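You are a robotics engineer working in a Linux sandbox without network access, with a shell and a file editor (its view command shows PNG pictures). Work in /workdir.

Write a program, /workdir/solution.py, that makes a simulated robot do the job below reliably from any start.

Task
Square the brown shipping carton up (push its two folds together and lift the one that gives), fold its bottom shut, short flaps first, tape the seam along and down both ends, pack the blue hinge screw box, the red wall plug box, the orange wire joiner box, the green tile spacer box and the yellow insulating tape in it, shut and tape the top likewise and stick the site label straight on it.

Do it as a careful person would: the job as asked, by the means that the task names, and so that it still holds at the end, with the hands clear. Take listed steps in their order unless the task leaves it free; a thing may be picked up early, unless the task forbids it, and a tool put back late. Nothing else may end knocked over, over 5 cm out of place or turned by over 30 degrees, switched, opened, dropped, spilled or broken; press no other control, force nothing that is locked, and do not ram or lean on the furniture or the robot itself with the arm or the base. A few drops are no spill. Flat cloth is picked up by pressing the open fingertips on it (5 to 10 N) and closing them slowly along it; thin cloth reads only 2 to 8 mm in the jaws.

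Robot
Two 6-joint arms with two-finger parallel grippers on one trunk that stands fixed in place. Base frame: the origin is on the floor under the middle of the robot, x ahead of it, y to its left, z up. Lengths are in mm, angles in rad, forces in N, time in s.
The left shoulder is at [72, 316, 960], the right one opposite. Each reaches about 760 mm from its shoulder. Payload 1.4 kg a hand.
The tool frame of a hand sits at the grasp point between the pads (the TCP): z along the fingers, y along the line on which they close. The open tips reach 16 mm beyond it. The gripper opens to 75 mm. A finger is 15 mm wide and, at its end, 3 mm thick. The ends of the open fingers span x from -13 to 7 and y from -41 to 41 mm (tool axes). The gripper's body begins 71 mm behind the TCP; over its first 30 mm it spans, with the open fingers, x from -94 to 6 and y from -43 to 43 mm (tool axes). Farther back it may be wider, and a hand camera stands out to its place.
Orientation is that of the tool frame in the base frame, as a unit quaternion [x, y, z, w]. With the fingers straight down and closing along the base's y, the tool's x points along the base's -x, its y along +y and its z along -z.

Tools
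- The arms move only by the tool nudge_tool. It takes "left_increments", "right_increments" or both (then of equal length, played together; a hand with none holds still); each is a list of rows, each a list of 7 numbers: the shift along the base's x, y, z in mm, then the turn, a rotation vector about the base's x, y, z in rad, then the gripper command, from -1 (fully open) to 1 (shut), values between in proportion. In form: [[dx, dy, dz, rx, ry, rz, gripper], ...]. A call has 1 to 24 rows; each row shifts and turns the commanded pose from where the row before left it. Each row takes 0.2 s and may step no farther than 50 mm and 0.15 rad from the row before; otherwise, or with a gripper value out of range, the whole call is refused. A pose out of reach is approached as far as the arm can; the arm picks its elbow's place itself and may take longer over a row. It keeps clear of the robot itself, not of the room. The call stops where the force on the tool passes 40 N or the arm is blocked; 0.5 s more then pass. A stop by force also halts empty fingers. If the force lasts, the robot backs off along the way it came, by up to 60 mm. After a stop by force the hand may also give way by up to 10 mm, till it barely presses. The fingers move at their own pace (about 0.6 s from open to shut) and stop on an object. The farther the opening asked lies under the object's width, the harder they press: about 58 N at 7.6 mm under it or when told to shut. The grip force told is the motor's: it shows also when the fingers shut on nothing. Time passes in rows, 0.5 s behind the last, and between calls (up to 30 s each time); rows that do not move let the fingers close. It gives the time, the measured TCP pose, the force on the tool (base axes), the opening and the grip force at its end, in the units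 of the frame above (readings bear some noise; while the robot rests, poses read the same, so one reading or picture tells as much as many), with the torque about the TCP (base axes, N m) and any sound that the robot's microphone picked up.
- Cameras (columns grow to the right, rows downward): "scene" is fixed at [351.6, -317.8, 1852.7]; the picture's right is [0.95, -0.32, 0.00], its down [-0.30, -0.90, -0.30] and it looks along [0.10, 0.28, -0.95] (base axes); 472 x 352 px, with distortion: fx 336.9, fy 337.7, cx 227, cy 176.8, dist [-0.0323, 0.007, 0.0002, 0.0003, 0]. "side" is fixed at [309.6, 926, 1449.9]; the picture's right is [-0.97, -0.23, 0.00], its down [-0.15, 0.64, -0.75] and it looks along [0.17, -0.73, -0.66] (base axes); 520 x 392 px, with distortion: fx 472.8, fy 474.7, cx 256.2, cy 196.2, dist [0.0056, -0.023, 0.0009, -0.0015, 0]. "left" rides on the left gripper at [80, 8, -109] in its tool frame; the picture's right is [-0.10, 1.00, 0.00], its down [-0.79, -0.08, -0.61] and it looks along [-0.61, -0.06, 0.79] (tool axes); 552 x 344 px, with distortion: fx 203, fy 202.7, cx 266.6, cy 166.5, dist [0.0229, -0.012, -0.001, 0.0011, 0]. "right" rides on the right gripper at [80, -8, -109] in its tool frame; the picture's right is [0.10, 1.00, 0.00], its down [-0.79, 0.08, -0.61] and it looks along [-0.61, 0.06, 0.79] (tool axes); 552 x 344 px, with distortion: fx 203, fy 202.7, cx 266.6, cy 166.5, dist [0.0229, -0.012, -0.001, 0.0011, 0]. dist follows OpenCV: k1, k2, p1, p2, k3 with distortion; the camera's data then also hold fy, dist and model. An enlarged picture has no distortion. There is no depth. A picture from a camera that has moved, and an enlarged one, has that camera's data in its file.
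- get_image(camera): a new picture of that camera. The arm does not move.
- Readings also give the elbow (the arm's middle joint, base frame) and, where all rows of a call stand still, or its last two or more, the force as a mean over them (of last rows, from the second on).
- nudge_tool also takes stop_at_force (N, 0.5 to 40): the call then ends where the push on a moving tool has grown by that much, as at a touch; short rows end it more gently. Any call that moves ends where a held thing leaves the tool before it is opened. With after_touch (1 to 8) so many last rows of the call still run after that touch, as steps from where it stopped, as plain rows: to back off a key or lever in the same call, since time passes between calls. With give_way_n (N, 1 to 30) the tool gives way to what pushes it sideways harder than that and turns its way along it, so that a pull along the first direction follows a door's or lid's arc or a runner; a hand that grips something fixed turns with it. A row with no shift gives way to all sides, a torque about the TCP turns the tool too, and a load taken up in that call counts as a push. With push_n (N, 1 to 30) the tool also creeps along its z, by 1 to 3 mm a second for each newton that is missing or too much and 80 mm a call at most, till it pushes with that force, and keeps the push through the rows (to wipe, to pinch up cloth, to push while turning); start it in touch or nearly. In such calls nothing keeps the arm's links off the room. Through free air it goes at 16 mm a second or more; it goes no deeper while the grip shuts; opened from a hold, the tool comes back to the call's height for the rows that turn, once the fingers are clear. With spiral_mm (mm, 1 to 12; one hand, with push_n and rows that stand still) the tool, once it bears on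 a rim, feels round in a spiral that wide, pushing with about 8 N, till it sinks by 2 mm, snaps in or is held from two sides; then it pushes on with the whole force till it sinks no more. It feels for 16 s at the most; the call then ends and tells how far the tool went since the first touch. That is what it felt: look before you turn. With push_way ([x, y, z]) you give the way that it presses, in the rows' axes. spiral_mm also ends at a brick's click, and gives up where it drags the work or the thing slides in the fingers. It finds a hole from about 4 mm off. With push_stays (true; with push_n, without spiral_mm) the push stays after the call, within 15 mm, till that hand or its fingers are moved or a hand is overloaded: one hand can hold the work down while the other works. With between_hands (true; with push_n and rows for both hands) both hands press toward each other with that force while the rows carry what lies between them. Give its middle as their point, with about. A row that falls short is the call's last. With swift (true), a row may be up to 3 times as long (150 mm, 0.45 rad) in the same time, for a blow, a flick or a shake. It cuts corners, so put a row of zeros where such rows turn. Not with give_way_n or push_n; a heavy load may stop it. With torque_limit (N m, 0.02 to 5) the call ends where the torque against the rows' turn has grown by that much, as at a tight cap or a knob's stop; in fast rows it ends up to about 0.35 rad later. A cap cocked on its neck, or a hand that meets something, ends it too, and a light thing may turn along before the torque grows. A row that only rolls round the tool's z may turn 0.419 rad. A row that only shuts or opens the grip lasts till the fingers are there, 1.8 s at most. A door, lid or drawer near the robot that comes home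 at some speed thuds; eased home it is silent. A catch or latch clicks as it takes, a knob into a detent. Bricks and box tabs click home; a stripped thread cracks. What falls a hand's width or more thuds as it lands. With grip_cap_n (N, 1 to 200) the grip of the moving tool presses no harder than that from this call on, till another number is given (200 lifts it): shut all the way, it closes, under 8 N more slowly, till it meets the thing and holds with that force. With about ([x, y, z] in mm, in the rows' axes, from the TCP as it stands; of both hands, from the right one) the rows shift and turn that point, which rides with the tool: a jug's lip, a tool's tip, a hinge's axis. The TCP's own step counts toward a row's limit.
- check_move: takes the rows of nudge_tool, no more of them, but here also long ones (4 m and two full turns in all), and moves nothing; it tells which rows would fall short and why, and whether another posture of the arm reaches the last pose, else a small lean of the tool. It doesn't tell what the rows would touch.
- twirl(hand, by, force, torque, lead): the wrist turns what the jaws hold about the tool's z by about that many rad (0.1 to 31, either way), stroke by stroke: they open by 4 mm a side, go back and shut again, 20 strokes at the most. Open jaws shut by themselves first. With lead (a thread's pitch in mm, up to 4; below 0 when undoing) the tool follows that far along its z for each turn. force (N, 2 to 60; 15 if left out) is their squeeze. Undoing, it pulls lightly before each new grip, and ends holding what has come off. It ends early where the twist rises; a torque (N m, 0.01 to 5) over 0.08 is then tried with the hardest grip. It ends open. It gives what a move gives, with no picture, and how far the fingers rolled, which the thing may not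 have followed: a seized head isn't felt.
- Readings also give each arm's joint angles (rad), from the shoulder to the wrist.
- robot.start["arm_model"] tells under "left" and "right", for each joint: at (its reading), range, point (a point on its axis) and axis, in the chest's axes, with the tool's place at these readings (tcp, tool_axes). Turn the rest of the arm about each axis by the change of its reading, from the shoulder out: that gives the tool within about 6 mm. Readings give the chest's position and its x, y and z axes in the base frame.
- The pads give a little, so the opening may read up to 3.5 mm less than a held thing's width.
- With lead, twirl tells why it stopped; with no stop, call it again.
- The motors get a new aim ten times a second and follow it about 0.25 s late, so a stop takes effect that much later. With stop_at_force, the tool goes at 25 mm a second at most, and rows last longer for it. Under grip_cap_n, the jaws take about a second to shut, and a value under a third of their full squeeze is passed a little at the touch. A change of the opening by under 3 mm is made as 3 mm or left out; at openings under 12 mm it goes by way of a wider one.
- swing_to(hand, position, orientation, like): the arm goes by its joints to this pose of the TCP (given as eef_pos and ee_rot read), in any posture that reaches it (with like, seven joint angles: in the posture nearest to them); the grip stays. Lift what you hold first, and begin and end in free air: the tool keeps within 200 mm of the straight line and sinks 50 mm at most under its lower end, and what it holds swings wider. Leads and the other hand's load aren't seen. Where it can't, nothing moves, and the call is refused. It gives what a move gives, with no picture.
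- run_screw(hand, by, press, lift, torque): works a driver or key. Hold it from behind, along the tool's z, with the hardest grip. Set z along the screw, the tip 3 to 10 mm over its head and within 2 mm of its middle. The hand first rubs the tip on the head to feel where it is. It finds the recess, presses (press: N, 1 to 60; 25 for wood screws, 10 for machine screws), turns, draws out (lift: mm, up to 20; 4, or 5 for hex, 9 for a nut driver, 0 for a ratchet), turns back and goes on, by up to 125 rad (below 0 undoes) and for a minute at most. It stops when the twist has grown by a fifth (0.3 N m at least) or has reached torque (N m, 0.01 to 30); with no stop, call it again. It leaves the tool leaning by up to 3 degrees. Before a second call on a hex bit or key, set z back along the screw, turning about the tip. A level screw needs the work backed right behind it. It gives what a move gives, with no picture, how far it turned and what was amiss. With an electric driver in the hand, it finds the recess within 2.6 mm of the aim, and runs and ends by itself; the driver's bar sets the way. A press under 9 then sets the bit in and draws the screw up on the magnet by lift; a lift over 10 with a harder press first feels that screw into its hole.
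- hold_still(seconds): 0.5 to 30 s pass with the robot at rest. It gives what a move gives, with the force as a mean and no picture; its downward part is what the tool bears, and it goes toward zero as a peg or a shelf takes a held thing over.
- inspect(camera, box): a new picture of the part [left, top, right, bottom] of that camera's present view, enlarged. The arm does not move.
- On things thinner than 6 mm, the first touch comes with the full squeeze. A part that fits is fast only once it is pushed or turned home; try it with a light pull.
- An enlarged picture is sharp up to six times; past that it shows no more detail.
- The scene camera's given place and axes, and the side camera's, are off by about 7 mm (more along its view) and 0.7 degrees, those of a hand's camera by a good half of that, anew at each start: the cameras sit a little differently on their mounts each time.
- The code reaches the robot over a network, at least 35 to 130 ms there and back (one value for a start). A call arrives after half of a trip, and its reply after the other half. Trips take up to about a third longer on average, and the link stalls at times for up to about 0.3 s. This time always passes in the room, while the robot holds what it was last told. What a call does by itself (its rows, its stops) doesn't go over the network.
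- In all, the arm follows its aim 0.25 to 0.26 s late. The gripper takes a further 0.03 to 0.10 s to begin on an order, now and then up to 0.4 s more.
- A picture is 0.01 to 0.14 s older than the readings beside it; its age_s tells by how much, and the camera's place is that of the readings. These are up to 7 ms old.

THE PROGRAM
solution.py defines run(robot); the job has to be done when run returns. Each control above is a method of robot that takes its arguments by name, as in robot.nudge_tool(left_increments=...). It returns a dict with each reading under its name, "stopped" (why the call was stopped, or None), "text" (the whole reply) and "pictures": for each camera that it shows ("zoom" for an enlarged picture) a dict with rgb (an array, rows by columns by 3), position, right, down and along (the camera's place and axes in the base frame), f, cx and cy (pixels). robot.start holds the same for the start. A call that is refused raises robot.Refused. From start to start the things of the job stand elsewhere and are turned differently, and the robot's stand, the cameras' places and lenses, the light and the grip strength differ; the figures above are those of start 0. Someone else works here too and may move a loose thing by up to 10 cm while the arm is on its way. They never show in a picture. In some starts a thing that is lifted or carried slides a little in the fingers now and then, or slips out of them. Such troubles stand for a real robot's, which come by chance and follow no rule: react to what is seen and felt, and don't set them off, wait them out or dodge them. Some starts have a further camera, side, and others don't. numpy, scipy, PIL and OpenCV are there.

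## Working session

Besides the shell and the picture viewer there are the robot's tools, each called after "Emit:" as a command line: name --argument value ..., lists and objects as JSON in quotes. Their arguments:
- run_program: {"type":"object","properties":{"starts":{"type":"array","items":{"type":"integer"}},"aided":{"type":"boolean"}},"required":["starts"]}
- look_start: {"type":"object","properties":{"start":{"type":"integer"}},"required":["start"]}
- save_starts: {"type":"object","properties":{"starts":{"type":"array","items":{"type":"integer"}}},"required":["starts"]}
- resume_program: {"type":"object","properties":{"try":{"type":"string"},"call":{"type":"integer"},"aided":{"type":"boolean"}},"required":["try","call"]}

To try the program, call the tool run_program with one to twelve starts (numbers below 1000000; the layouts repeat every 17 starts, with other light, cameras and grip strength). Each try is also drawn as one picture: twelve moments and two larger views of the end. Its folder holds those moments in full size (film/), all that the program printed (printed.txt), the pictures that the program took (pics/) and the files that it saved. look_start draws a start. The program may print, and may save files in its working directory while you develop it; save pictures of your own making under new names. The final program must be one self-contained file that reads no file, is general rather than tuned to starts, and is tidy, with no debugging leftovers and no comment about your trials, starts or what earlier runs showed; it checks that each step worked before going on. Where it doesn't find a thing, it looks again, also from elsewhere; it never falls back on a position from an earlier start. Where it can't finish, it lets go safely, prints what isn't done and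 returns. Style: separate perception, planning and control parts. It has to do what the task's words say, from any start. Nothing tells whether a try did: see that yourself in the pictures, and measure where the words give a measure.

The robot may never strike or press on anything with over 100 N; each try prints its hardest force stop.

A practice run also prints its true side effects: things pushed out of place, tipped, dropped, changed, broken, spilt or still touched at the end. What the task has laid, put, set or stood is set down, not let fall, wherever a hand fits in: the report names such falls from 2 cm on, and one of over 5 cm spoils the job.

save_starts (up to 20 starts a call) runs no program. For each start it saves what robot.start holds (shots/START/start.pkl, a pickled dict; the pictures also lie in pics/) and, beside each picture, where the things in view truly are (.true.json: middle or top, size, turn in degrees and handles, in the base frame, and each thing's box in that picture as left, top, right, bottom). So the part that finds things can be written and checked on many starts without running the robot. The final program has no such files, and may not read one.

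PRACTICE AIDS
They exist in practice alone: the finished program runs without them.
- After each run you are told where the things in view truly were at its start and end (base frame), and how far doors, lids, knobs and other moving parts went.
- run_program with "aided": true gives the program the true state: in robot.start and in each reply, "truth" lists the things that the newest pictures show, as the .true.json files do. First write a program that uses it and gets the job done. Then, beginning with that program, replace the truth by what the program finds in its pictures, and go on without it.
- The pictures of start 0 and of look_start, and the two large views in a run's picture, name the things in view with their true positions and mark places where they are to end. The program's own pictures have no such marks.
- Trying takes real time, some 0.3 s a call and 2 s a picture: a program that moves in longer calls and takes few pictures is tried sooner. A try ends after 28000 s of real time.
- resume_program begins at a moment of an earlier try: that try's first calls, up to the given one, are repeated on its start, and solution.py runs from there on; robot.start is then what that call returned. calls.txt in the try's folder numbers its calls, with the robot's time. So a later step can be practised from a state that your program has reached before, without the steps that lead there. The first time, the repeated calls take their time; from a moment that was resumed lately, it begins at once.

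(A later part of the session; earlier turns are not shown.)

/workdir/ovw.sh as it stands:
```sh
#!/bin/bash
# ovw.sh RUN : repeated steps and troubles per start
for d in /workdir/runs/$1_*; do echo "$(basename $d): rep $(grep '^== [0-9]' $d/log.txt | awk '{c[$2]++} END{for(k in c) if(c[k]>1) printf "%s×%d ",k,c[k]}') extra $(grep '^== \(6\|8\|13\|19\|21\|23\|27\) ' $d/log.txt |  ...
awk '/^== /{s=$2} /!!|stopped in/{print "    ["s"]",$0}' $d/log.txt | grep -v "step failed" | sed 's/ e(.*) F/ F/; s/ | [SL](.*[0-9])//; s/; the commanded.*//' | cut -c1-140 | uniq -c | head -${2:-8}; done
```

Emit:
run_program --starts '[78,79,80,81,82,83,84,85,86,87,88,89]' --aided true

```text
start 78: the program ran to its end; ended at 1302 s after 1027 calls; force stops 0; side effects: none; picture: runs/095_start78/film.png
truly, at the start (base frame, mm): blue hinge screw box middle [531.0, 406.0, 759.0], turned 177.0 degrees; brown shipping carton inside top [391.0, -12.0, 828.0], turned -99.0 degrees; red wall plug box middle [316.0, 202.0, 760.0], turned -4.0 degrees; orange wire joiner box middle [426.0, 370.0, 758.0], turned 85.0 degrees; green tile spacer box middle [559.0, 227.0, 757.0], turned 108.0 degrees; yellow insulating tape middle [271.0, 311.0, 749.0], turned -108.0 degrees; site label middle [373.0, -534.0, 815.0], turned -115.0 degrees; brown shipping carton back bottom flap middle [316.0, -172.0, 752.0], turned to 0.0 degrees (shut 90.0, open 0.0); brown shipping carton front bottom flap middle [343.0, -4.0, 742.0], turned to 0.0 degrees (shut 90.0, open 0.0); brown shipping carton right bottom flap middle [314.0, -207.0, 745.0], turned to -0.0 degrees (shut 90.0, open 0.0); brown shipping carton back wall middle [409.0, -186.0, 752.0], turned to 178.0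 degrees (shut 90.0, open 0.0); brown shipping carton left bottom flap middle [352.0, 30.0, 749.0], turned to 0.0 degrees (shut 90.0, open 0.0); brown shipping carton right wall middle [403.0, -221.0, 745.0], turned to 2.0 degrees (shut 90.0, open 0.0); brown shipping carton left wall middle [441.0, 16.0, 749.0], turned to 2.0 degrees (shut 90.0, open 0.0); brown shipping carton back top flap middle [501.0, -201.0, 752.0], turned to 0.0 degrees (shut 90.0, open 0.0); brown shipping carton front top flap middle [528.0, -33.0, 742.0], turned to 0.0 degrees (shut 90.0, open 0.0)
truly, at the end (base frame, mm): brown shipping carton middle [521.0, -15.0, 792.0], turned -88.0 degrees; brown shipping carton inside top [434.0, -19.0, 748.0], turned -88.0 degrees; red wall plug box middle [408.0, -89.0, 767.0], turned -89.0 degrees; orange wire joiner box middle [483.0, 10.0, 764.0], turned 90.0 degrees; green tile spacer box middle [401.0, 10.0, 764.0], turned -90.0 degrees; yellow insulating tape middle [448.0, -77.0, 796.0], turned -117.0 degrees; site label middle [390.0, -19.0, 845.0], turned 4.0 degrees; label feeder middle [397.0, -545.0, 777.0], turned -115.0 degrees; red tape gun middle [396.0, -403.0, 769.0], turned 1.0 degrees
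truly, parts that move: brown shipping carton back bottom flap turns from 90 (shut) to 0 (open) degrees: 0 at the start, -13.8 to 90.3 on the way, 90 at the end; brown shipping carton front bottom flap turns from 90 (shut) to 0 (open) degrees: 0 at the start, -1.5 to 90.3 on the way, 90 at the end; brown shipping carton right bottom flap turns from 90 (shut) to 0 (open) degrees: -0 at the start, -0 to 120.4 on the way, 89.7 at the end; brown shipping carton back wall turns from 90 (shut) to 0 (open) degrees: 178 at the start, 45 to 178 on the way, 90.5 at the end; brown shipping carton left bottom flap turns from 90 (shut) to 0 (open) degrees: 0 at the start, 0 to 119.8 on the way, 89.7 at the end; brown shipping carton right wall turns from 90 (shut) to 0 (open) degrees: 2 at the start, 2 to 135 on the way, 89.5 at the end; brown shipping carton left wall turns from 90 (shut) to 0 (open) degrees: 2 at the start, 2 to 89.6 on the way, 89.5 at the end; brown shipping carton back top flap turns from 90 (shut) to 0 (open) degrees: 0 at the start, -1.2 to 90.3 on the way, 90.2 at the end
reached the end, cpu 85

start 79: the program ran to its end; ended at 1175 s after 911 calls; force stops 0; side effects: none; picture: runs/095_start79/film.png
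truly, at the start (base frame, mm): brown shipping carton middle [420.0, 0.0, 742.0], turned -90.0 degrees; blue hinge screw box middle [291.0, 390.0, 759.0], turned -43.0 degrees; brown shipping carton inside top [375.0, 0.0, 828.0], turned -90.0 degrees; red wall plug box middle [340.0, 195.0, 760.0], turned -2.0 degrees; orange wire joiner box middle [301.0, 267.0, 758.0], turned -178.0 degrees; green tile spacer box middle [478.0, 179.0, 757.0], turned -174.0 degrees; yellow insulating tape middle [590.0, 227.0, 749.0], turned 121.0 degrees; site label middle [340.0, -515.0, 815.0], turned -90.0 degrees; brown shipping carton back bottom flap middle [326.0, -170.0, 752.0], turned to 0.0 degrees (shut 90.0, open 0.0); brown shipping carton back wall middle [420.0, -170.0, 752.0], turned to 178.0 degrees (shut 90.0, open 0.0); brown shipping carton front bottom flap middle [326.0, 0.0, 742.0], turned to 0.0 degrees (shut 90.0, open 0.0); brown shipping carton left bottom flap middle [330.0, 35.0, 749.0], turned to 0.0 degrees (shut 90.0, open 0.0); brown shipping carton left wall middle [420.0, 35.0, 749.0], turned to 2.0 degrees (shut 90.0, open 0.0); brown shipping carton back top flap middle [514.0, -170.0, 752.0], turned to 0.0 degrees (shut 90.0, open 0.0); brown shipping carton front top flap middle [514.0, 0.0, 742.0], turned to 0.0 degrees (shut 90.0, open 0.0); brown shipping carton left top flap middle [510.0, 35.0, 749.0], turned to 0.0 degrees (shut 90.0, open 0.0)
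truly, at the end (base frame, mm): brown shipping carton middle [523.0, -13.0, 792.0], turned -89.0 degrees; blue hinge screw box middle [488.0, -83.0, 766.0], turned -91.0 degrees; brown shipping carton inside top [436.0, -15.0, 748.0], turned -89.0 degrees; red wall plug box middle [409.0, -84.0, 767.0], turned -92.0 degrees; orange wire joiner box middle [484.0, 11.0, 764.0], turned 90.0 degrees; green tile spacer box middle [402.0, 16.0, 764.0], turned 91.0 degrees; yellow insulating tape middle [450.0, -73.0, 796.0], turned 38.0 degrees; site label middle [389.0, -15.0, 845.0], turned 4.0 degrees; label feeder middle [366.0, -515.0, 777.0], turned -90.0 degrees; red tape gun middle [445.0, -379.0, 769.0], turned 2.0 degrees
truly, parts that move: brown shipping carton back bottom flap turns from 90 (shut) to 0 (open) degrees: 0 at the start, -13.3 to 90.3 on the way, 90 at the end; brown shipping carton back wall turns from 90 (shut) to 0 (open) degrees: 178 at the start, 45 to 178 on the way, 91 at the end; brown shipping carton front bottom flap turns from 90 (shut) to 0 (open) degrees: 0 at the start, -1.4 to 90.3 on the way, 90 at the end; brown shipping carton left bottom flap turns from 90 (shut) to 0 (open) degrees: 0 at the start, 0 to 121.4 on the way, 89.7 at the end; brown shipping carton left wall turns from 90 (shut) to 0 (open) degrees: 2 at the start, 2 to 89.3 on the way, 89 at the end; brown shipping carton back top flap turns from 90 (shut) to 0 (open) degrees: 0 at the start, -1.9 to 90.3 on the way, 90.1 at the end; brown shipping carton front top flap turns from 90 (shut) to 0 (open) degrees: 0 at the start, -9.2 to 90.3 on the way, 90.1 at the end; brown shipping carton left top flap turns from 90 (shut) to 0 (open) degrees: 0 at the start, 0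 to 120 on the way, 89.8 at the end
reached the end, cpu 78

start 80: the program ran to its end; ended at 1316 s after 1026 calls; force stops 0; side effects: none; picture: runs/095_start80/film.png
truly, at the start (base frame, mm): brown shipping carton middle [377.0, 121.0, 742.0], turned -75.0 degrees; blue hinge screw box middle [359.0, 471.0, 759.0], turned 131.0 degrees; brown shipping carton inside top [334.0, 110.0, 828.0], turned -75.0 degrees; red wall plug box middle [513.0, 355.0, 760.0], turned -79.0 degrees; orange wire joiner box middle [508.0, 530.0, 758.0], turned 128.0 degrees; green tile spacer box middle [638.0, 459.0, 757.0], turned -112.0 degrees; yellow insulating tape middle [354.0, 373.0, 749.0], turned 176.0 degrees; site label middle [490.0, -396.0, 815.0], turned -81.0 degrees; brown shipping carton back bottom flap middle [329.0, -67.0, 752.0], turned to 0.0 degrees (shut 90.0, open 0.0); brown shipping carton front bottom flap middle [286.0, 97.0, 742.0], turned to 0.0 degrees (shut 90.0, open 0.0); brown shipping carton left bottom flap middle [281.0, 132.0, 749.0], turned to 0.0 degrees (shut 90.0, open 0.0); brown shipping carton back wall middle [420.0, -44.0, 752.0], turned to 178.0 degrees (shut 90.0, open 0.0); brown shipping carton left wall middle [368.0, 155.0, 749.0], turned to 2.0 degrees (shut 90.0, open 0.0); brown shipping carton back top flap middle [511.0, -20.0, 752.0], turned to 0.0 degrees (shut 90.0, open 0.0); brown shipping carton front top flap middle [468.0, 144.0, 742.0], turned to 0.0 degrees (shut 90.0, open 0.0); brown shipping carton left top flap middle [456.0, 177.0, 749.0], turned to 0.0 degrees (shut 90.0, open 0.0)
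truly, at the end (base frame, mm): brown shipping carton middle [513.0, -10.0, 792.0], turned -89.0 degrees; blue hinge screw box middle [473.0, -82.0, 766.0], turned 90.0 degrees; brown shipping carton inside top [427.0, -12.0, 748.0], turned -89.0 degrees; red wall plug box middle [400.0, -82.0, 767.0], turned -88.0 degrees; orange wire joiner box middle [471.0, 15.0, 764.0], turned -88.0 degrees; green tile spacer box middle [394.0, 14.0, 764.0], turned 91.0 degrees; yellow insulating tape middle [438.0, -76.0, 796.0], turned 156.0 degrees; site label middle [385.0, -12.0, 845.0], turned 5.0 degrees; label feeder middle [515.0, -392.0, 777.0], turned -81.0 degrees
truly, parts that move: brown shipping carton back bottom flap turns from 90 (shut) to 0 (open) degrees: 0 at the start, -13.4 to 90.3 on the way, 90 at the end; brown shipping carton front bottom flap turns from 90 (shut) to 0 (open) degrees: 0 at the start, -1.5 to 90.3 on the way, 90 at the end; brown shipping carton left bottom flap turns from 90 (shut) to 0 (open) degrees: 0 at the start, 0 to 119.4 on the way, 89.7 at the end; brown shipping carton back wall turns from 90 (shut) to 0 (open) degrees: 178 at the start, 45 to 178 on the way, 91.9 at the end; brown shipping carton left wall turns from 90 (shut) to 0 (open) degrees: 2 at the start, 2 to 89.6 on the way, 88.1 at the end; brown shipping carton back top flap turns from 90 (shut) to 0 (open) degrees: 0 at the start, -2 to 90.3 on the way, 90.1 at the end; brown shipping carton front top flap turns from 90 (shut) to 0 (open) degrees: 0 at the start, -9.5 to 90.3 on the way, 90.1 at the end; brown shipping carton left top flap turns from 90 (shut) to 0 (open) degrees: 0 at the start, 0 to 118.7 on the way, 89.8 at the end
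reached the end, cpu 105

start 81: the program ran to its end; ended at 1142 s after 878 calls; force stops 0; side effects: none; picture: runs/095_start81/film.png
truly, at the start (base frame, mm): brown shipping carton middle [370.0, 0.0, 742.0], turned -90.0 degrees; blue hinge screw box middle [246.0, 322.0, 759.0], turned -175.0 degrees; brown shipping carton inside top [325.0, 0.0, 828.0], turned -90.0 degrees; red wall plug box middle [274.0, 216.0, 760.0], turned -159.0 degrees; orange wire joiner box middle [346.0, 375.0, 758.0], turned 93.0 degrees; green tile spacer box middle [393.0, 260.0, 757.0], turned -102.0 degrees; yellow insulating tape middle [517.0, 308.0, 749.0], turned -164.0 degrees; site label middle [290.0, -515.0, 815.0], turned -90.0 degrees; brown shipping carton front bottom flap middle [276.0, 0.0, 742.0], turned to 0.0 degrees (shut 90.0, open 0.0); brown shipping carton back bottom flap middle [276.0, -170.0, 752.0], turned to 0.0 degrees (shut 90.0, open 0.0); brown shipping carton left bottom flap middle [280.0, 35.0, 749.0], turned to 0.0 degrees (shut 90.0, open 0.0); brown shipping carton back wall middle [370.0, -170.0, 752.0], turned to 178.0 degrees (shut 90.0, open 0.0); brown shipping carton left wall middle [370.0, 35.0, 749.0], turned to 2.0 degrees (shut 90.0, open 0.0); brown shipping carton right bottom flap middle [280.0, -205.0, 745.0], turned to -0.0 degrees (shut 90.0, open 0.0); brown shipping carton right wall middle [370.0, -205.0, 745.0], turned to 2.0 degrees (shut 90.0, open 0.0); brown shipping carton front top flap middle [464.0, 0.0, 742.0], turned to 0.0 degrees (shut 90.0, open 0.0)
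truly, at the end (base frame, mm): brown shipping carton middle [525.0, -9.0, 792.0], turned -91.0 degrees; blue hinge screw box middle [483.0, -77.0, 766.0], turned 88.0 degrees; brown shipping carton inside top [439.0, -7.0, 748.0], turned -91.0 degrees; red wall plug box middle [408.0, -75.0, 767.0], turned 90.0 degrees; green tile spacer box middle [409.0, 20.0, 764.0], turned -90.0 degrees; yellow insulating tape middle [448.0, -70.0, 796.0], turned -172.0 degrees; site label middle [397.0, -8.0, 845.0], turned 4.0 degrees; label feeder middle [316.0, -515.0, 777.0], turned -90.0 degrees; red tape gun middle [389.0, -379.0, 769.0], turned 2.0 degrees
truly, parts that move: brown shipping carton front bottom flap turns from 90 (shut) to 0 (open) degrees: 0 at the start, -1.7 to 90.3 on the way, 90 at the end; brown shipping carton back bottom flap turns from 90 (shut) to 0 (open) degrees: 0 at the start, -13.3 to 90.3 on the way, 90 at the end; brown shipping carton left bottom flap turns from 90 (shut) to 0 (open) degrees: 0 at the start, 0 to 112.7 on the way, 89.7 at the end; brown shipping carton back wall turns from 90 (shut) to 0 (open) degrees: 178 at the start, 45 to 178 on the way, 92.3 at the end; brown shipping carton left wall turns from 90 (shut) to 0 (open) degrees: 2 at the start, 2 to 89.4 on the way, 87.7 at the end; brown shipping carton right bottom flap turns from 90 (shut) to 0 (open) degrees: -0 at the start, -0.6 to 120.8 on the way, 89.7 at the end; brown shipping carton right wall turns from 90 (shut) to 0 (open) degrees: 2 at the start, 2 to 135 on the way, 87.7 at the end; brown shipping carton front top flap turns from 90 (shut) to 0 (open) degrees: 0 at the start, -8.8 to 90.3 on the way, 90.1 at the end
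reached the end, cpu 78

start 82: the program ran to its end; ended at 1108 s after 871 calls; force stops 0; side effects: none; picture: runs/095_start82/film.png
truly, at the start (base frame, mm): brown shipping carton middle [393.0, -15.0, 742.0], turned -82.0 degrees; blue hinge screw box middle [431.0, 293.0, 759.0], turned 123.0 degrees; brown shipping carton inside top [349.0, -21.0, 828.0], turned -82.0 degrees; red wall plug box middle [434.0, 170.0, 760.0], turned -9.0 degrees; orange wire joiner box middle [330.0, 293.0, 758.0], turned 76.0 degrees; green tile spacer box middle [567.0, 261.0, 757.0], turned -98.0 degrees; yellow insulating tape middle [699.0, 267.0, 749.0], turned 84.0 degrees; site label middle [354.0, -528.0, 815.0], turned -120.0 degrees; brown shipping carton front bottom flap middle [300.0, -28.0, 742.0], turned to 0.0 degrees (shut 90.0, open 0.0); brown shipping carton left bottom flap middle [299.0, 7.0, 749.0], turned to 0.0 degrees (shut 90.0, open 0.0); brown shipping carton back bottom flap middle [324.0, -196.0, 752.0], turned to 0.0 degrees (shut 90.0, open 0.0); brown shipping carton left wall middle [388.0, 20.0, 749.0], turned to 2.0 degrees (shut 90.0, open 0.0); brown shipping carton back wall middle [417.0, -183.0, 752.0], turned to 178.0 degrees (shut 90.0, open 0.0); brown shipping carton left top flap middle [477.0, 32.0, 749.0], turned to 0.0 degrees (shut 90.0, open 0.0); brown shipping carton front top flap middle [486.0, -2.0, 742.0], turned to 0.0 degrees (shut 90.0, open 0.0); brown shipping carton back top flap middle [509.0, -170.0, 752.0], turned to 0.0 degrees (shut 90.0, open 0.0)
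truly, at the end (base frame, mm): brown shipping carton middle [528.0, -8.0, 792.0], turned -91.0 degrees; blue hinge screw box middle [486.0, -75.0, 766.0], turned 89.0 degrees; brown shipping carton inside top [441.0, -7.0, 748.0], turned -91.0 degrees; red wall plug box middle [410.0, -77.0, 767.0], turned -90.0 degrees; orange wire joiner box middle [493.0, 17.0, 764.0], turned 91.0 degrees; green tile spacer box middle [411.0, 22.0, 764.0], turned -91.0 degrees; yellow insulating tape middle [449.0, -71.0, 796.0], turned 12.0 degrees; site label middle [398.0, -8.0, 845.0], turned 2.0 degrees; label feeder middle [376.0, -541.0, 777.0], turned -120.0 degrees; red tape gun middle [449.0, -353.0, 769.0], turned 6.0 degrees
truly, parts that move: brown shipping carton front bottom flap turns from 90 (shut) to 0 (open) degrees: 0 at the start, -3.4 to 90.3 on the way, 90 at the end; brown shipping carton left bottom flap turns from 90 (shut) to 0 (open) degrees: 0 at the start, -0.1 to 122.6 on the way, 89.7 at the end; brown shipping carton back bottom flap turns from 90 (shut) to 0 (open) degrees: 0 at the start, -13.2 to 90.3 on the way, 90 at the end; brown shipping carton left wall turns from 90 (shut) to 0 (open) degrees: 2 at the start, 2 to 89.6 on the way, 88.3 at the end; brown shipping carton back wall turns from 90 (shut) to 0 (open) degrees: 178 at the start, 45 to 178 on the way, 91.7 at the end; brown shipping carton left top flap turns from 90 (shut) to 0 (open) degrees: 0 at the start, 0 to 122.1 on the way, 89.9 at the end; brown shipping carton front top flap turns from 90 (shut) to 0 (open) degrees: 0 at the start, -10 to 90.3 on the way, 90.2 at the end; brown shipping carton back top flap turns from 90 (shut) to 0 (open) degrees: 0 at the start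, -1.9 to 90.3 on the way, 90.2 at the end
reached the end, cpu 76

start 83: the program ran to its end; ended at 1101 s after 816 calls; force stops 0; side effects: none; picture: runs/095_start83/film.png
truly, at the start (base frame, mm): brown shipping carton middle [404.0, -20.0, 742.0], turned -103.0 degrees; blue hinge screw box middle [299.0, 359.0, 759.0], turned 53.0 degrees; brown shipping carton inside top [361.0, -10.0, 828.0], turned -103.0 degrees; red wall plug box middle [407.0, 364.0, 760.0], turned -74.0 degrees; orange wire joiner box middle [536.0, 200.0, 758.0], turned 97.0 degrees; green tile spacer box middle [339.0, 230.0, 757.0], turned 58.0 degrees; yellow insulating tape middle [555.0, 367.0, 749.0], turned -28.0 degrees; site label middle [404.0, -553.0, 815.0], turned -109.0 degrees; label feeder middle [428.0, -561.0, 777.0], turned -109.0 degrees; brown shipping carton left bottom flap middle [324.0, 34.0, 749.0], turned to 0.0 degrees (shut 90.0, open 0.0); brown shipping carton right wall middle [360.0, -220.0, 745.0], turned to 2.0 degrees (shut 90.0, open 0.0); brown shipping carton left wall middle [412.0, 14.0, 749.0], turned to 2.0 degrees (shut 90.0, open 0.0); brown shipping carton right bottom flap middle [272.0, -200.0, 745.0], turned to -0.0 degrees (shut 90.0, open 0.0); brown shipping carton front bottom flap middle [313.0, 1.0, 742.0], turned to 0.0 degrees (shut 90.0, open 0.0); brown shipping carton right top flap middle [447.0, -240.0, 745.0], turned to -0.0 degrees (shut 90.0, open 0.0); brown shipping carton back wall middle [367.0, -186.0, 752.0], turned to 178.0 degrees (shut 90.0, open 0.0)
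truly, at the end (base frame, mm): brown shipping carton middle [520.0, -12.0, 792.0], turned -90.0 degrees; blue hinge screw box middle [480.0, -78.0, 766.0], turned -92.0 degrees; brown shipping carton inside top [433.0, -12.0, 748.0], turned -90.0 degrees; red wall plug box middle [405.0, -77.0, 767.0], turned -89.0 degrees; orange wire joiner box middle [480.0, 18.0, 765.0], turned 84.0 degrees; green tile spacer box middle [406.0, 15.0, 764.0], turned -91.0 degrees; yellow insulating tape middle [445.0, -72.0, 796.0], turned -71.0 degrees; site label middle [391.0, -10.0, 845.0], turned 2.0 degrees; label feeder middle [428.0, -561.0, 777.0], turned -109.0 degrees; red tape gun middle [518.0, -363.0, 769.0], turned 0.0 degrees
truly, parts that move: brown shipping carton left bottom flap turns from 90 (shut) to 0 (open) degrees: 0 at the start, -0.4 to 121.7 on the way, 89.7 at the end; brown shipping carton right wall turns from 90 (shut) to 0 (open) degrees: 2 at the start, 2 to 135 on the way, 88.9 at the end; brown shipping carton left wall turns from 90 (shut) to 0 (open) degrees: 2 at the start, 2 to 88.9 on the way, 88.9 at the end; brown shipping carton right bottom flap turns from 90 (shut) to 0 (open) degrees: -0 at the start, -0 to 121.3 on the way, 89.7 at the end; brown shipping carton front bottom flap turns from 90 (shut) to 0 (open) degrees: 0 at the start, -1.5 to 90.3 on the way, 90 at the end; brown shipping carton right top flap turns from 90 (shut) to 0 (open) degrees: -0 at the start, -1.4 to 111.6 on the way, 89.8 at the end; brown shipping carton back wall turns from 90 (shut) to 0 (open) degrees: 178 at the start, 45 to 178 on the way, 91.1 at the end; brown shipping carton back bottom flap turns from 90 (shut) to 0 (open) degrees: 0 at the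 start, -13.7 to 90.3 on the way, 90 at the end
reached the end, cpu 71

start 84: the program ran to its end; ended at 1158 s after 875 calls; force stops 0; side effects: none; picture: runs/095_start84/film.png
truly, at the start (base frame, mm): brown shipping carton middle [520.0, 50.0, 742.0], turned -90.0 degrees; blue hinge screw box middle [462.0, 410.0, 759.0], turned 132.0 degrees; brown shipping carton inside top [475.0, 50.0, 828.0], turned -90.0 degrees; red wall plug box middle [440.0, 245.0, 760.0], turned -2.0 degrees; orange wire joiner box middle [567.0, 318.0, 758.0], turned 176.0 degrees; green tile spacer box middle [672.0, 232.0, 757.0], turned 41.0 degrees; yellow insulating tape middle [634.0, 423.0, 749.0], turned -103.0 degrees; site label middle [440.0, -465.0, 815.0], turned -90.0 degrees; brown shipping carton back bottom flap middle [426.0, -120.0, 752.0], turned to 0.0 degrees (shut 90.0, open 0.0); brown shipping carton front bottom flap middle [426.0, 50.0, 742.0], turned to 0.0 degrees (shut 90.0, open 0.0); brown shipping carton right bottom flap middle [430.0, -155.0, 745.0], turned to -0.0 degrees (shut 90.0, open 0.0); brown shipping carton left bottom flap middle [430.0, 85.0, 749.0], turned to 0.0 degrees (shut 90.0, open 0.0); brown shipping carton back wall middle [520.0, -120.0, 752.0], turned to 178.0 degrees (shut 90.0, open 0.0); brown shipping carton right wall middle [520.0, -155.0, 745.0], turned to 2.0 degrees (shut 90.0, open 0.0); brown shipping carton left wall middle [520.0, 85.0, 749.0], turned to 2.0 degrees (shut 90.0, open 0.0); brown shipping carton back top flap middle [614.0, -120.0, 752.0], turned to 0.0 degrees (shut 90.0, open 0.0)
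truly, at the end (base frame, mm): brown shipping carton middle [521.0, -8.0, 792.0], turned -89.0 degrees; brown shipping carton inside top [434.0, -9.0, 748.0], turned -89.0 degrees; red wall plug box middle [407.0, -78.0, 767.0], turned -89.0 degrees; orange wire joiner box middle [481.0, 19.0, 764.0], turned 88.0 degrees; green tile spacer box middle [404.0, 22.0, 764.0], turned -90.0 degrees; yellow insulating tape middle [447.0, -64.0, 796.0], turned 179.0 degrees; site label middle [389.0, -14.0, 845.0], turned 1.0 degrees; label feeder middle [466.0, -465.0, 777.0], turned -90.0 degrees
truly, parts that move: brown shipping carton back bottom flap turns from 90 (shut) to 0 (open) degrees: 0 at the start, -13.1 to 90.3 on the way, 90 at the end; brown shipping carton front bottom flap turns from 90 (shut) to 0 (open) degrees: 0 at the start, -2.4 to 90.3 on the way, 90 at the end; brown shipping carton right bottom flap turns from 90 (shut) to 0 (open) degrees: -0 at the start, -0 to 120.4 on the way, 89.7 at the end; brown shipping carton left bottom flap turns from 90 (shut) to 0 (open) degrees: 0 at the start, -0.1 to 122.1 on the way, 89.7 at the end; brown shipping carton back wall turns from 90 (shut) to 0 (open) degrees: 178 at the start, 45 to 178 on the way, 90.4 at the end; brown shipping carton right wall turns from 90 (shut) to 0 (open) degrees: 2 at the start, 2 to 135 on the way, 89.6 at the end; brown shipping carton left wall turns from 90 (shut) to 0 (open) degrees: 2 at the start, 2 to 89.7 on the way, 89.6 at the end; brown shipping carton back top flap turns from 90 (shut) to 0 (open) degrees: 0 at the start, -1.9 to 90.3 on the way, 90.2 at the end
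reached the end, cpu 72

start 85: the program ran to its end; ended at 1046 s after 798 calls; force stops 0; side effects: px spacers is still touched; picture: runs/095_start85/film.png
truly, at the start (base frame, mm): brown shipping carton middle [520.0, 100.0, 742.0], turned -90.0 degrees; blue hinge screw box middle [398.0, 312.0, 759.0], turned 68.0 degrees; brown shipping carton inside top [475.0, 100.0, 828.0], turned -90.0 degrees; red wall plug box middle [418.0, 500.0, 760.0], turned -6.0 degrees; orange wire joiner box middle [703.0, 355.0, 758.0], turned -160.0 degrees; green tile spacer box middle [525.0, 311.0, 757.0], turned -90.0 degrees; yellow insulating tape middle [632.0, 482.0, 749.0], turned -110.0 degrees; site label middle [440.0, -415.0, 815.0], turned -90.0 degrees; brown shipping carton back bottom flap middle [426.0, -70.0, 752.0], turned to 0.0 degrees (shut 90.0, open 0.0); brown shipping carton right bottom flap middle [430.0, -105.0, 745.0], turned to -0.0 degrees (shut 90.0, open 0.0); brown shipping carton front bottom flap middle [426.0, 100.0, 742.0], turned to 0.0 degrees (shut 90.0, open 0.0); brown shipping carton left bottom flap middle [430.0, 135.0, 749.0], turned to 0.0 degrees (shut 90.0, open 0.0); brown shipping carton back wall middle [520.0, -70.0, 752.0], turned to 178.0 degrees (shut 90.0, open 0.0); brown shipping carton left wall middle [520.0, 135.0, 749.0], turned to 2.0 degrees (shut 90.0, open 0.0); brown shipping carton back top flap middle [614.0, -70.0, 752.0], turned to 0.0 degrees (shut 90.0, open 0.0); brown shipping carton front top flap middle [614.0, 100.0, 742.0], turned to 0.0 degrees (shut 90.0, open 0.0)
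truly, at the end (base frame, mm): brown shipping carton middle [521.0, -11.0, 792.0], turned -91.0 degrees; blue hinge screw box middle [477.0, -81.0, 766.0], turned -91.0 degrees; brown shipping carton inside top [434.0, -9.0, 748.0], turned -91.0 degrees; red wall plug box middle [410.0, -23.0, 766.0], turned 89.0 degrees; orange wire joiner box middle [485.0, 17.0, 764.0], turned 92.0 degrees; green tile spacer box middle [265.0, 494.0, 1059.0], turned 37.0 degrees; yellow insulating tape middle [632.0, 482.0, 749.0], turned -110.0 degrees; site label middle [440.0, -415.0, 815.0], turned -90.0 degrees; label feeder middle [466.0, -415.0, 777.0], turned -90.0 degrees; brown shipping carton right top flap middle [432.0, -134.0, 882.0], turned to -1.2 degrees (shut 90.0, open 0.0)
truly, parts that move: brown shipping carton back bottom flap turns from 90 (shut) to 0 (open) degrees: 0 at the start, -12.1 to 90.3 on the way, 90 at the end; brown shipping carton right bottom flap turns from 90 (shut) to 0 (open) degrees: -0 at the start, -0 to 120.4 on the way, 89.7 at the end; brown shipping carton front bottom flap turns from 90 (shut) to 0 (open) degrees: 0 at the start, -2.1 to 90.3 on the way, 90 at the end; brown shipping carton left bottom flap turns from 90 (shut) to 0 (open) degrees: 0 at the start, -0.1 to 122.9 on the way, 89.7 at the end; brown shipping carton back wall turns from 90 (shut) to 0 (open) degrees: 178 at the start, 45 to 178 on the way, 91.3 at the end; brown shipping carton left wall turns from 90 (shut) to 0 (open) degrees: 2 at the start, 2 to 89.9 on the way, 88.7 at the end; brown shipping carton back top flap turns from 90 (shut) to 0 (open) degrees: 0 at the start, -1.2 to 1.7 on the way, 0.9 at the end; brown shipping carton front top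 flap turns from 90 (shut) to 0 (open) degrees: 0 at the start, -8.1 to 3.8 on the way, 1.4 at the end
gave up at 17 packing the green tile spacer box the green tile spacer box does not go down into its place

start 86: the program ran to its end; ended at 1120 s after 849 calls; force stops 0; side effects: none; picture: runs/095_start86/film.png
truly, at the start (base frame, mm): brown shipping carton middle [470.0, 50.0, 742.0], turned -90.0 degrees; blue hinge screw box middle [350.0, 421.0, 759.0], turned -91.0 degrees; brown shipping carton inside top [425.0, 50.0, 828.0], turned -90.0 degrees; red wall plug box middle [390.0, 245.0, 760.0], turned -2.0 degrees; orange wire joiner box middle [492.0, 441.0, 758.0], turned -33.0 degrees; green tile spacer box middle [606.0, 247.0, 757.0], turned 48.0 degrees; yellow insulating tape middle [635.0, 362.0, 749.0], turned -11.0 degrees; site label middle [390.0, -465.0, 815.0], turned -90.0 degrees; brown shipping carton back bottom flap middle [376.0, -120.0, 752.0], turned to 0.0 degrees (shut 90.0, open 0.0); brown shipping carton front bottom flap middle [376.0, 50.0, 742.0], turned to 0.0 degrees (shut 90.0, open 0.0); brown shipping carton left bottom flap middle [380.0, 85.0, 749.0], turned to 0.0 degrees (shut 90.0, open 0.0); brown shipping carton back wall middle [470.0, -120.0, 752.0], turned to 178.0 degrees (shut 90.0, open 0.0); brown shipping carton left wall middle [470.0, 85.0, 749.0], turned to 2.0 degrees (shut 90.0, open 0.0); brown shipping carton back top flap middle [564.0, -120.0, 752.0], turned to 0.0 degrees (shut 90.0, open 0.0); brown shipping carton left top flap middle [560.0, 85.0, 749.0], turned to 0.0 degrees (shut 90.0, open 0.0); brown shipping carton front top flap middle [564.0, 50.0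, 742.0], turned to 0.0 degrees (shut 90.0, open 0.0)
truly, at the end (base frame, mm): brown shipping carton middle [526.0, -13.0, 792.0], turned -89.0 degrees; blue hinge screw box middle [485.0, -76.0, 766.0], turned 90.0 degrees; brown shipping carton inside top [439.0, -14.0, 748.0], turned -89.0 degrees; red wall plug box middle [411.0, -76.0, 767.0], turned -88.0 degrees; orange wire joiner box middle [489.0, 15.0, 764.0], turned -95.0 degrees; green tile spacer box middle [407.0, 22.0, 764.0], turned -91.0 degrees; yellow insulating tape middle [450.0, -70.0, 796.0], turned -73.0 degrees; site label middle [400.0, -14.0, 846.0], turned 1.0 degrees; label feeder middle [416.0, -465.0, 777.0], turned -90.0 degrees; red tape gun middle [497.0, -327.0, 769.0], turned 2.0 degrees
truly, parts that move: brown shipping carton back bottom flap turns from 90 (shut) to 0 (open) degrees: 0 at the start, -12.5 to 90.3 on the way, 90 at the end; brown shipping carton front bottom flap turns from 90 (shut) to 0 (open) degrees: 0 at the start, -0.6 to 90.3 on the way, 90 at the end; brown shipping carton left bottom flap turns from 90 (shut) to 0 (open) degrees: 0 at the start, 0 to 121.2 on the way, 89.7 at the end; brown shipping carton back wall turns from 90 (shut) to 0 (open) degrees: 178 at the start, 45 to 178 on the way, 90.9 at the end; brown shipping carton left wall turns from 90 (shut) to 0 (open) degrees: 2 at the start, 2 to 89.5 on the way, 89.1 at the end; brown shipping carton back top flap turns from 90 (shut) to 0 (open) degrees: 0 at the start, -1.5 to 90.3 on the way, 90.1 at the end; brown shipping carton left top flap turns from 90 (shut) to 0 (open) degrees: 0 at the start, 0 to 115 on the way, 89.8 at the end; brown shipping carton front top flap turns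 from 90 (shut) to 0 (open) degrees: 0 at the start, -8.4 to 90.3 on the way, 90.1 at the end
reached the end, cpu 75

start 87: the program ran to its end; ended at 1538 s after 1187 calls; force stops 0; side effects: none; picture: runs/095_start87/film.png
truly, at the start (base frame, mm): brown shipping carton middle [465.0, 7.0, 742.0], turned -100.0 degrees; blue hinge screw box middle [431.0, 344.0, 759.0], turned 139.0 degrees; brown shipping carton inside top [421.0, 15.0, 828.0], turned -100.0 degrees; red wall plug box middle [298.0, 207.0, 760.0], turned 111.0 degrees; orange wire joiner box middle [410.0, 226.0, 758.0], turned 11.0 degrees; green tile spacer box middle [541.0, 203.0, 757.0], turned -175.0 degrees; yellow insulating tape middle [597.0, 290.0, 749.0], turned 1.0 degrees; site label middle [363.0, -529.0, 815.0], turned -84.0 degrees; brown shipping carton back bottom flap middle [343.0, -143.0, 752.0], turned to 0.0 degrees (shut 90.0, open 0.0); brown shipping carton right bottom flap middle [340.0, -179.0, 745.0], turned to -0.0 degrees (shut 90.0, open 0.0); brown shipping carton front bottom flap middle [373.0, 24.0, 742.0], turned to 0.0 degrees (shut 90.0, open 0.0); brown shipping carton left bottom flap middle [383.0, 58.0, 749.0], turned to 0.0 degrees (shut 90.0, open 0.0); brown shipping carton back wall middle [435.0, -160.0, 752.0], turned to 178.0 degrees (shut 90.0, open 0.0); brown shipping carton right wall middle [429.0, -195.0, 745.0], turned to 2.0 degrees (shut 90.0, open 0.0); brown shipping carton left wall middle [471.0, 42.0, 749.0], turned to 2.0 degrees (shut 90.0, open 0.0); brown shipping carton back top flap middle [527.0, -177.0, 752.0], turned to 0.0 degrees (shut 90.0, open 0.0)
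truly, at the end (base frame, mm): brown shipping carton middle [535.0, -21.0, 792.0], turned -95.0 degrees; brown shipping carton inside top [449.0, -14.0, 748.0], turned -95.0 degrees; red wall plug box middle [411.0, -75.0, 767.0], turned 90.0 degrees; orange wire joiner box middle [494.0, 11.0, 764.0], turned -99.0 degrees; green tile spacer box middle [420.0, 24.0, 764.0], turned 86.0 degrees; yellow insulating tape middle [453.0, -73.0, 796.0], turned -87.0 degrees; site label middle [409.0, -11.0, 845.0], turned -3.0 degrees; label feeder middle [389.0, -526.0, 777.0], turned -84.0 degrees; red tape gun middle [436.0, -365.0, 769.0], turned -7.0 degrees
truly, parts that move: brown shipping carton back bottom flap turns from 90 (shut) to 0 (open) degrees: 0 at the start, -15.2 to 90.3 on the way, 90 at the end; brown shipping carton right bottom flap turns from 90 (shut) to 0 (open) degrees: -0 at the start, -0 to 121.6 on the way, 89.7 at the end; brown shipping carton front bottom flap turns from 90 (shut) to 0 (open) degrees: 0 at the start, -2 to 90.3 on the way, 90 at the end; brown shipping carton left bottom flap turns from 90 (shut) to 0 (open) degrees: 0 at the start, -0.6 to 119.8 on the way, 89.7 at the end; brown shipping carton back wall turns from 90 (shut) to 0 (open) degrees: 178 at the start, 45 to 178 on the way, 91.3 at the end; brown shipping carton right wall turns from 90 (shut) to 0 (open) degrees: 2 at the start, 2 to 135 on the way, 88.7 at the end; brown shipping carton left wall turns from 90 (shut) to 0 (open) degrees: 2 at the start, 2 to 89.7 on the way, 88.7 at the end; brown shipping carton back top flap turns from 90 (shut) to 0 (open) degrees: 0 at the start, -1.7 to 90.3 on the way, 90.2 at the end
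reached the end, cpu 104

start 88: the program ran to its end; ended at 1127 s after 852 calls; force stops 0; side effects: none; picture: runs/095_start88/film.png
truly, at the start (base frame, mm): brown shipping carton middle [405.0, -25.0, 742.0], turned -73.0 degrees; blue hinge screw box middle [632.0, 261.0, 759.0], turned 175.0 degrees; brown shipping carton inside top [362.0, -38.0, 828.0], turned -73.0 degrees; red wall plug box middle [317.0, 290.0, 760.0], turned 79.0 degrees; orange wire joiner box middle [416.0, 284.0, 758.0], turned -32.0 degrees; green tile spacer box middle [428.0, 179.0, 757.0], turned 72.0 degrees; yellow insulating tape middle [677.0, 352.0, 749.0], turned 29.0 degrees; site label middle [512.0, -556.0, 815.0], turned -129.0 degrees; brown shipping carton front bottom flap middle [315.0, -53.0, 742.0], turned to 0.0 degrees (shut 90.0, open 0.0); brown shipping carton left bottom flap middle [309.0, -18.0, 749.0], turned to 0.0 degrees (shut 90.0, open 0.0); brown shipping carton left wall middle [395.0, 8.0, 749.0], turned to 2.0 degrees (shut 90.0, open 0.0); brown shipping carton back bottom flap middle [366.0, -215.0, 752.0], turned to 0.0 degrees (shut 90.0, open 0.0); brown shipping carton back wall middle [455.0, -187.0, 752.0], turned to 178.0 degrees (shut 90.0, open 0.0); brown shipping carton right bottom flap middle [380.0, -247.0, 745.0], turned to -0.0 degrees (shut 90.0, open 0.0); brown shipping carton left top flap middle [481.0, 35.0, 749.0], turned to 0.0 degrees (shut 90.0, open 0.0); brown shipping carton front top flap middle [495.0, 3.0, 742.0], turned to 0.0 degrees (shut 90.0, open 0.0)
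truly, at the end (base frame, mm): brown shipping carton middle [517.0, -11.0, 792.0], turned -89.0 degrees; blue hinge screw box middle [478.0, -78.0, 766.0], turned 90.0 degrees; brown shipping carton inside top [430.0, -12.0, 748.0], turned -89.0 degrees; red wall plug box middle [401.0, -78.0, 767.0], turned -88.0 degrees; orange wire joiner box middle [476.0, 16.0, 764.0], turned -89.0 degrees; green tile spacer box middle [397.0, 18.0, 764.0], turned -88.0 degrees; yellow insulating tape middle [440.0, -71.0, 796.0], turned -47.0 degrees; site label middle [388.0, -17.0, 846.0], turned 2.0 degrees; label feeder middle [532.0, -573.0, 777.0], turned -129.0 degrees; red tape gun middle [536.0, -390.0, 769.0], turned 10.0 degrees
truly, parts that move: brown shipping carton front bottom flap turns from 90 (shut) to 0 (open) degrees: 0 at the start, -1.7 to 90.3 on the way, 90 at the end; brown shipping carton left bottom flap turns from 90 (shut) to 0 (open) degrees: 0 at the start, -0.8 to 117.5 on the way, 89.7 at the end; brown shipping carton left wall turns from 90 (shut) to 0 (open) degrees: 2 at the start, 2 to 135 on the way, 88.6 at the end; brown shipping carton back bottom flap turns from 90 (shut) to 0 (open) degrees: 0 at the start, -14.6 to 90.3 on the way, 90 at the end; brown shipping carton back wall turns from 90 (shut) to 0 (open) degrees: 178 at the start, 45 to 178 on the way, 91.4 at the end; brown shipping carton right bottom flap turns from 90 (shut) to 0 (open) degrees: -0 at the start, -0 to 121.1 on the way, 89.7 at the end; brown shipping carton left top flap turns from 90 (shut) to 0 (open) degrees: 0 at the start, 0 to 122.7 on the way, 89.9 at the end; brown shipping carton front top flap turns from 90 (shut) to 0 (open) degrees: 0 at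 the start, -9.2 to 90.3 on the way, 90.1 at the end
reached the end, cpu 68

start 89: the program ran to its end; ended at 1129 s after 833 calls; force stops 0; side effects: none; picture: runs/095_start89/film.png
truly, at the start (base frame, mm): brown shipping carton middle [499.0, 107.0, 742.0], turned -83.0 degrees; blue hinge screw box middle [369.0, 294.0, 759.0], turned 110.0 degrees; brown shipping carton inside top [455.0, 101.0, 828.0], turned -83.0 degrees; red wall plug box middle [479.0, 466.0, 760.0], turned 114.0 degrees; orange wire joiner box middle [537.0, 361.0, 758.0], turned -15.0 degrees; green tile spacer box middle [357.0, 452.0, 757.0], turned -69.0 degrees; yellow insulating tape middle [637.0, 421.0, 749.0], turned -110.0 degrees; site label middle [426.0, -443.0, 815.0], turned -72.0 degrees; brown shipping carton back bottom flap middle [428.0, -74.0, 752.0], turned to 0.0 degrees (shut 90.0, open 0.0); brown shipping carton front bottom flap middle [406.0, 95.0, 742.0], turned to 0.0 degrees (shut 90.0, open 0.0); brown shipping carton left bottom flap middle [406.0, 130.0, 749.0], turned to 0.0 degrees (shut 90.0, open 0.0); brown shipping carton right bottom flap middle [436.0, -108.0, 745.0], turned to -0.0 degrees (shut 90.0, open 0.0); brown shipping carton back wall middle [521.0, -62.0, 752.0], turned to 178.0 degrees (shut 90.0, open 0.0); brown shipping carton left wall middle [495.0, 141.0, 749.0], turned to 2.0 degrees (shut 90.0, open 0.0); brown shipping carton back top flap middle [614.0, -50.0, 752.0], turned to 0.0 degrees (shut 90.0, open 0.0); brown shipping carton front top flap middle [592.0, 118.0, 742.0], turned to 0.0 degrees (shut 90.0, open 0.0)
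truly, at the end (base frame, mm): brown shipping carton middle [517.0, -9.0, 792.0], turned -90.0 degrees; blue hinge screw box middle [477.0, -75.0, 766.0], turned 89.0 degrees; brown shipping carton inside top [430.0, -9.0, 748.0], turned -90.0 degrees; red wall plug box middle [401.0, -77.0, 767.0], turned 89.0 degrees; orange wire joiner box middle [480.0, 17.0, 764.0], turned -92.0 degrees; green tile spacer box middle [400.0, 21.0, 764.0], turned -90.0 degrees; yellow insulating tape middle [440.0, -74.0, 796.0], turned 163.0 degrees; site label middle [389.0, -6.0, 846.0], turned 1.0 degrees; label feeder middle [451.0, -435.0, 777.0], turned -72.0 degrees
truly, parts that move: brown shipping carton back bottom flap turns from 90 (shut) to 0 (open) degrees: 0 at the start, -11.8 to 90.3 on the way, 90 at the end; brown shipping carton front bottom flap turns from 90 (shut) to 0 (open) degrees: 0 at the start, -4.1 to 90.3 on the way, 90 at the end; brown shipping carton left bottom flap turns from 90 (shut) to 0 (open) degrees: 0 at the start, -0.2 to 121.2 on the way, 89.7 at the end; brown shipping carton right bottom flap turns from 90 (shut) to 0 (open) degrees: -0 at the start, -0 to 122.5 on the way, 89.7 at the end; brown shipping carton back wall turns from 90 (shut) to 0 (open) degrees: 178 at the start, 45 to 178 on the way, 91.6 at the end; brown shipping carton left wall turns from 90 (shut) to 0 (open) degrees: 2 at the start, 2 to 89.4 on the way, 88.4 at the end; brown shipping carton back top flap turns from 90 (shut) to 0 (open) degrees: 0 at the start, -1.5 to 90.3 on the way, 90 at the end; brown shipping carton front top flap turns from 90 (shut) to 0 (open) degrees: 0 at the start, -8.5 to 90.3 on the way, 90.1 at the end
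reached the end, cpu 73
```

```bash
cd /workdir && ./ovw.sh 095 10
```

```text
095_start78: rep 2×3 15×2 17×2  extra  0 thud
      1     [17] #625 pick_up:10 L(553 255 817) F(-0 -0 -0) w24.6 stopped in row 6 (left hand): the held thing left the tool
      1     [25] #798 take_gun:8 R(319 -419 873) F(-0 -0 -0) w2.2 stopped in row 11 (right hand): the held thing left the tool
095_start79: rep 15×4  extra  0 thud
      1     [15] #459 pick_up:10 L(307 192 816) F(0 -0 0) w26.0 stopped in row 5 (left hand): the held thing left the tool
095_start80: rep 1×2 17×2  extra  0 thud
      1     [10]    !! TROUBLE at survey_gun:19 the tape gun is not to be made out
095_start81: rep 14×2 15×2  extra 6  0 thud
095_start82: rep  extra  1 thud
      1     [25] #716 measure_gun:3 R(482 -502 998) F(-0 1 0) w0.0 heard: thud stopped in row 10 (right hand): the held thing left the tool
095_start83: rep  extra  0 thud
095_start84: rep 16×2 17×2  extra  0 thud
095_start85: rep 15×4 16×2 17×9  extra  0 thud
      1     [16]    !! carton seen wrongly
      6     [17]    !! carton seen wrongly
095_start86: rep 17×2  extra  0 thud
      1     [2]    !! carton seen wrongly
095_start87: rep 10×3 12×2 17×2  extra 6 13  1 thud
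      1     [10] #323 tape_left_half:9 R(545 -423 1127) F(1 0 0) w0.0 heard: thud stopped in row 6 (right hand): the held thing left the tool
      1     [12]    !! TROUBLE at stand_up:11 the topmost flap is not between the fingers
095_start88: rep 16×2  extra 6  0 thud
095_start89: rep 16×2  extra  0 thud
```

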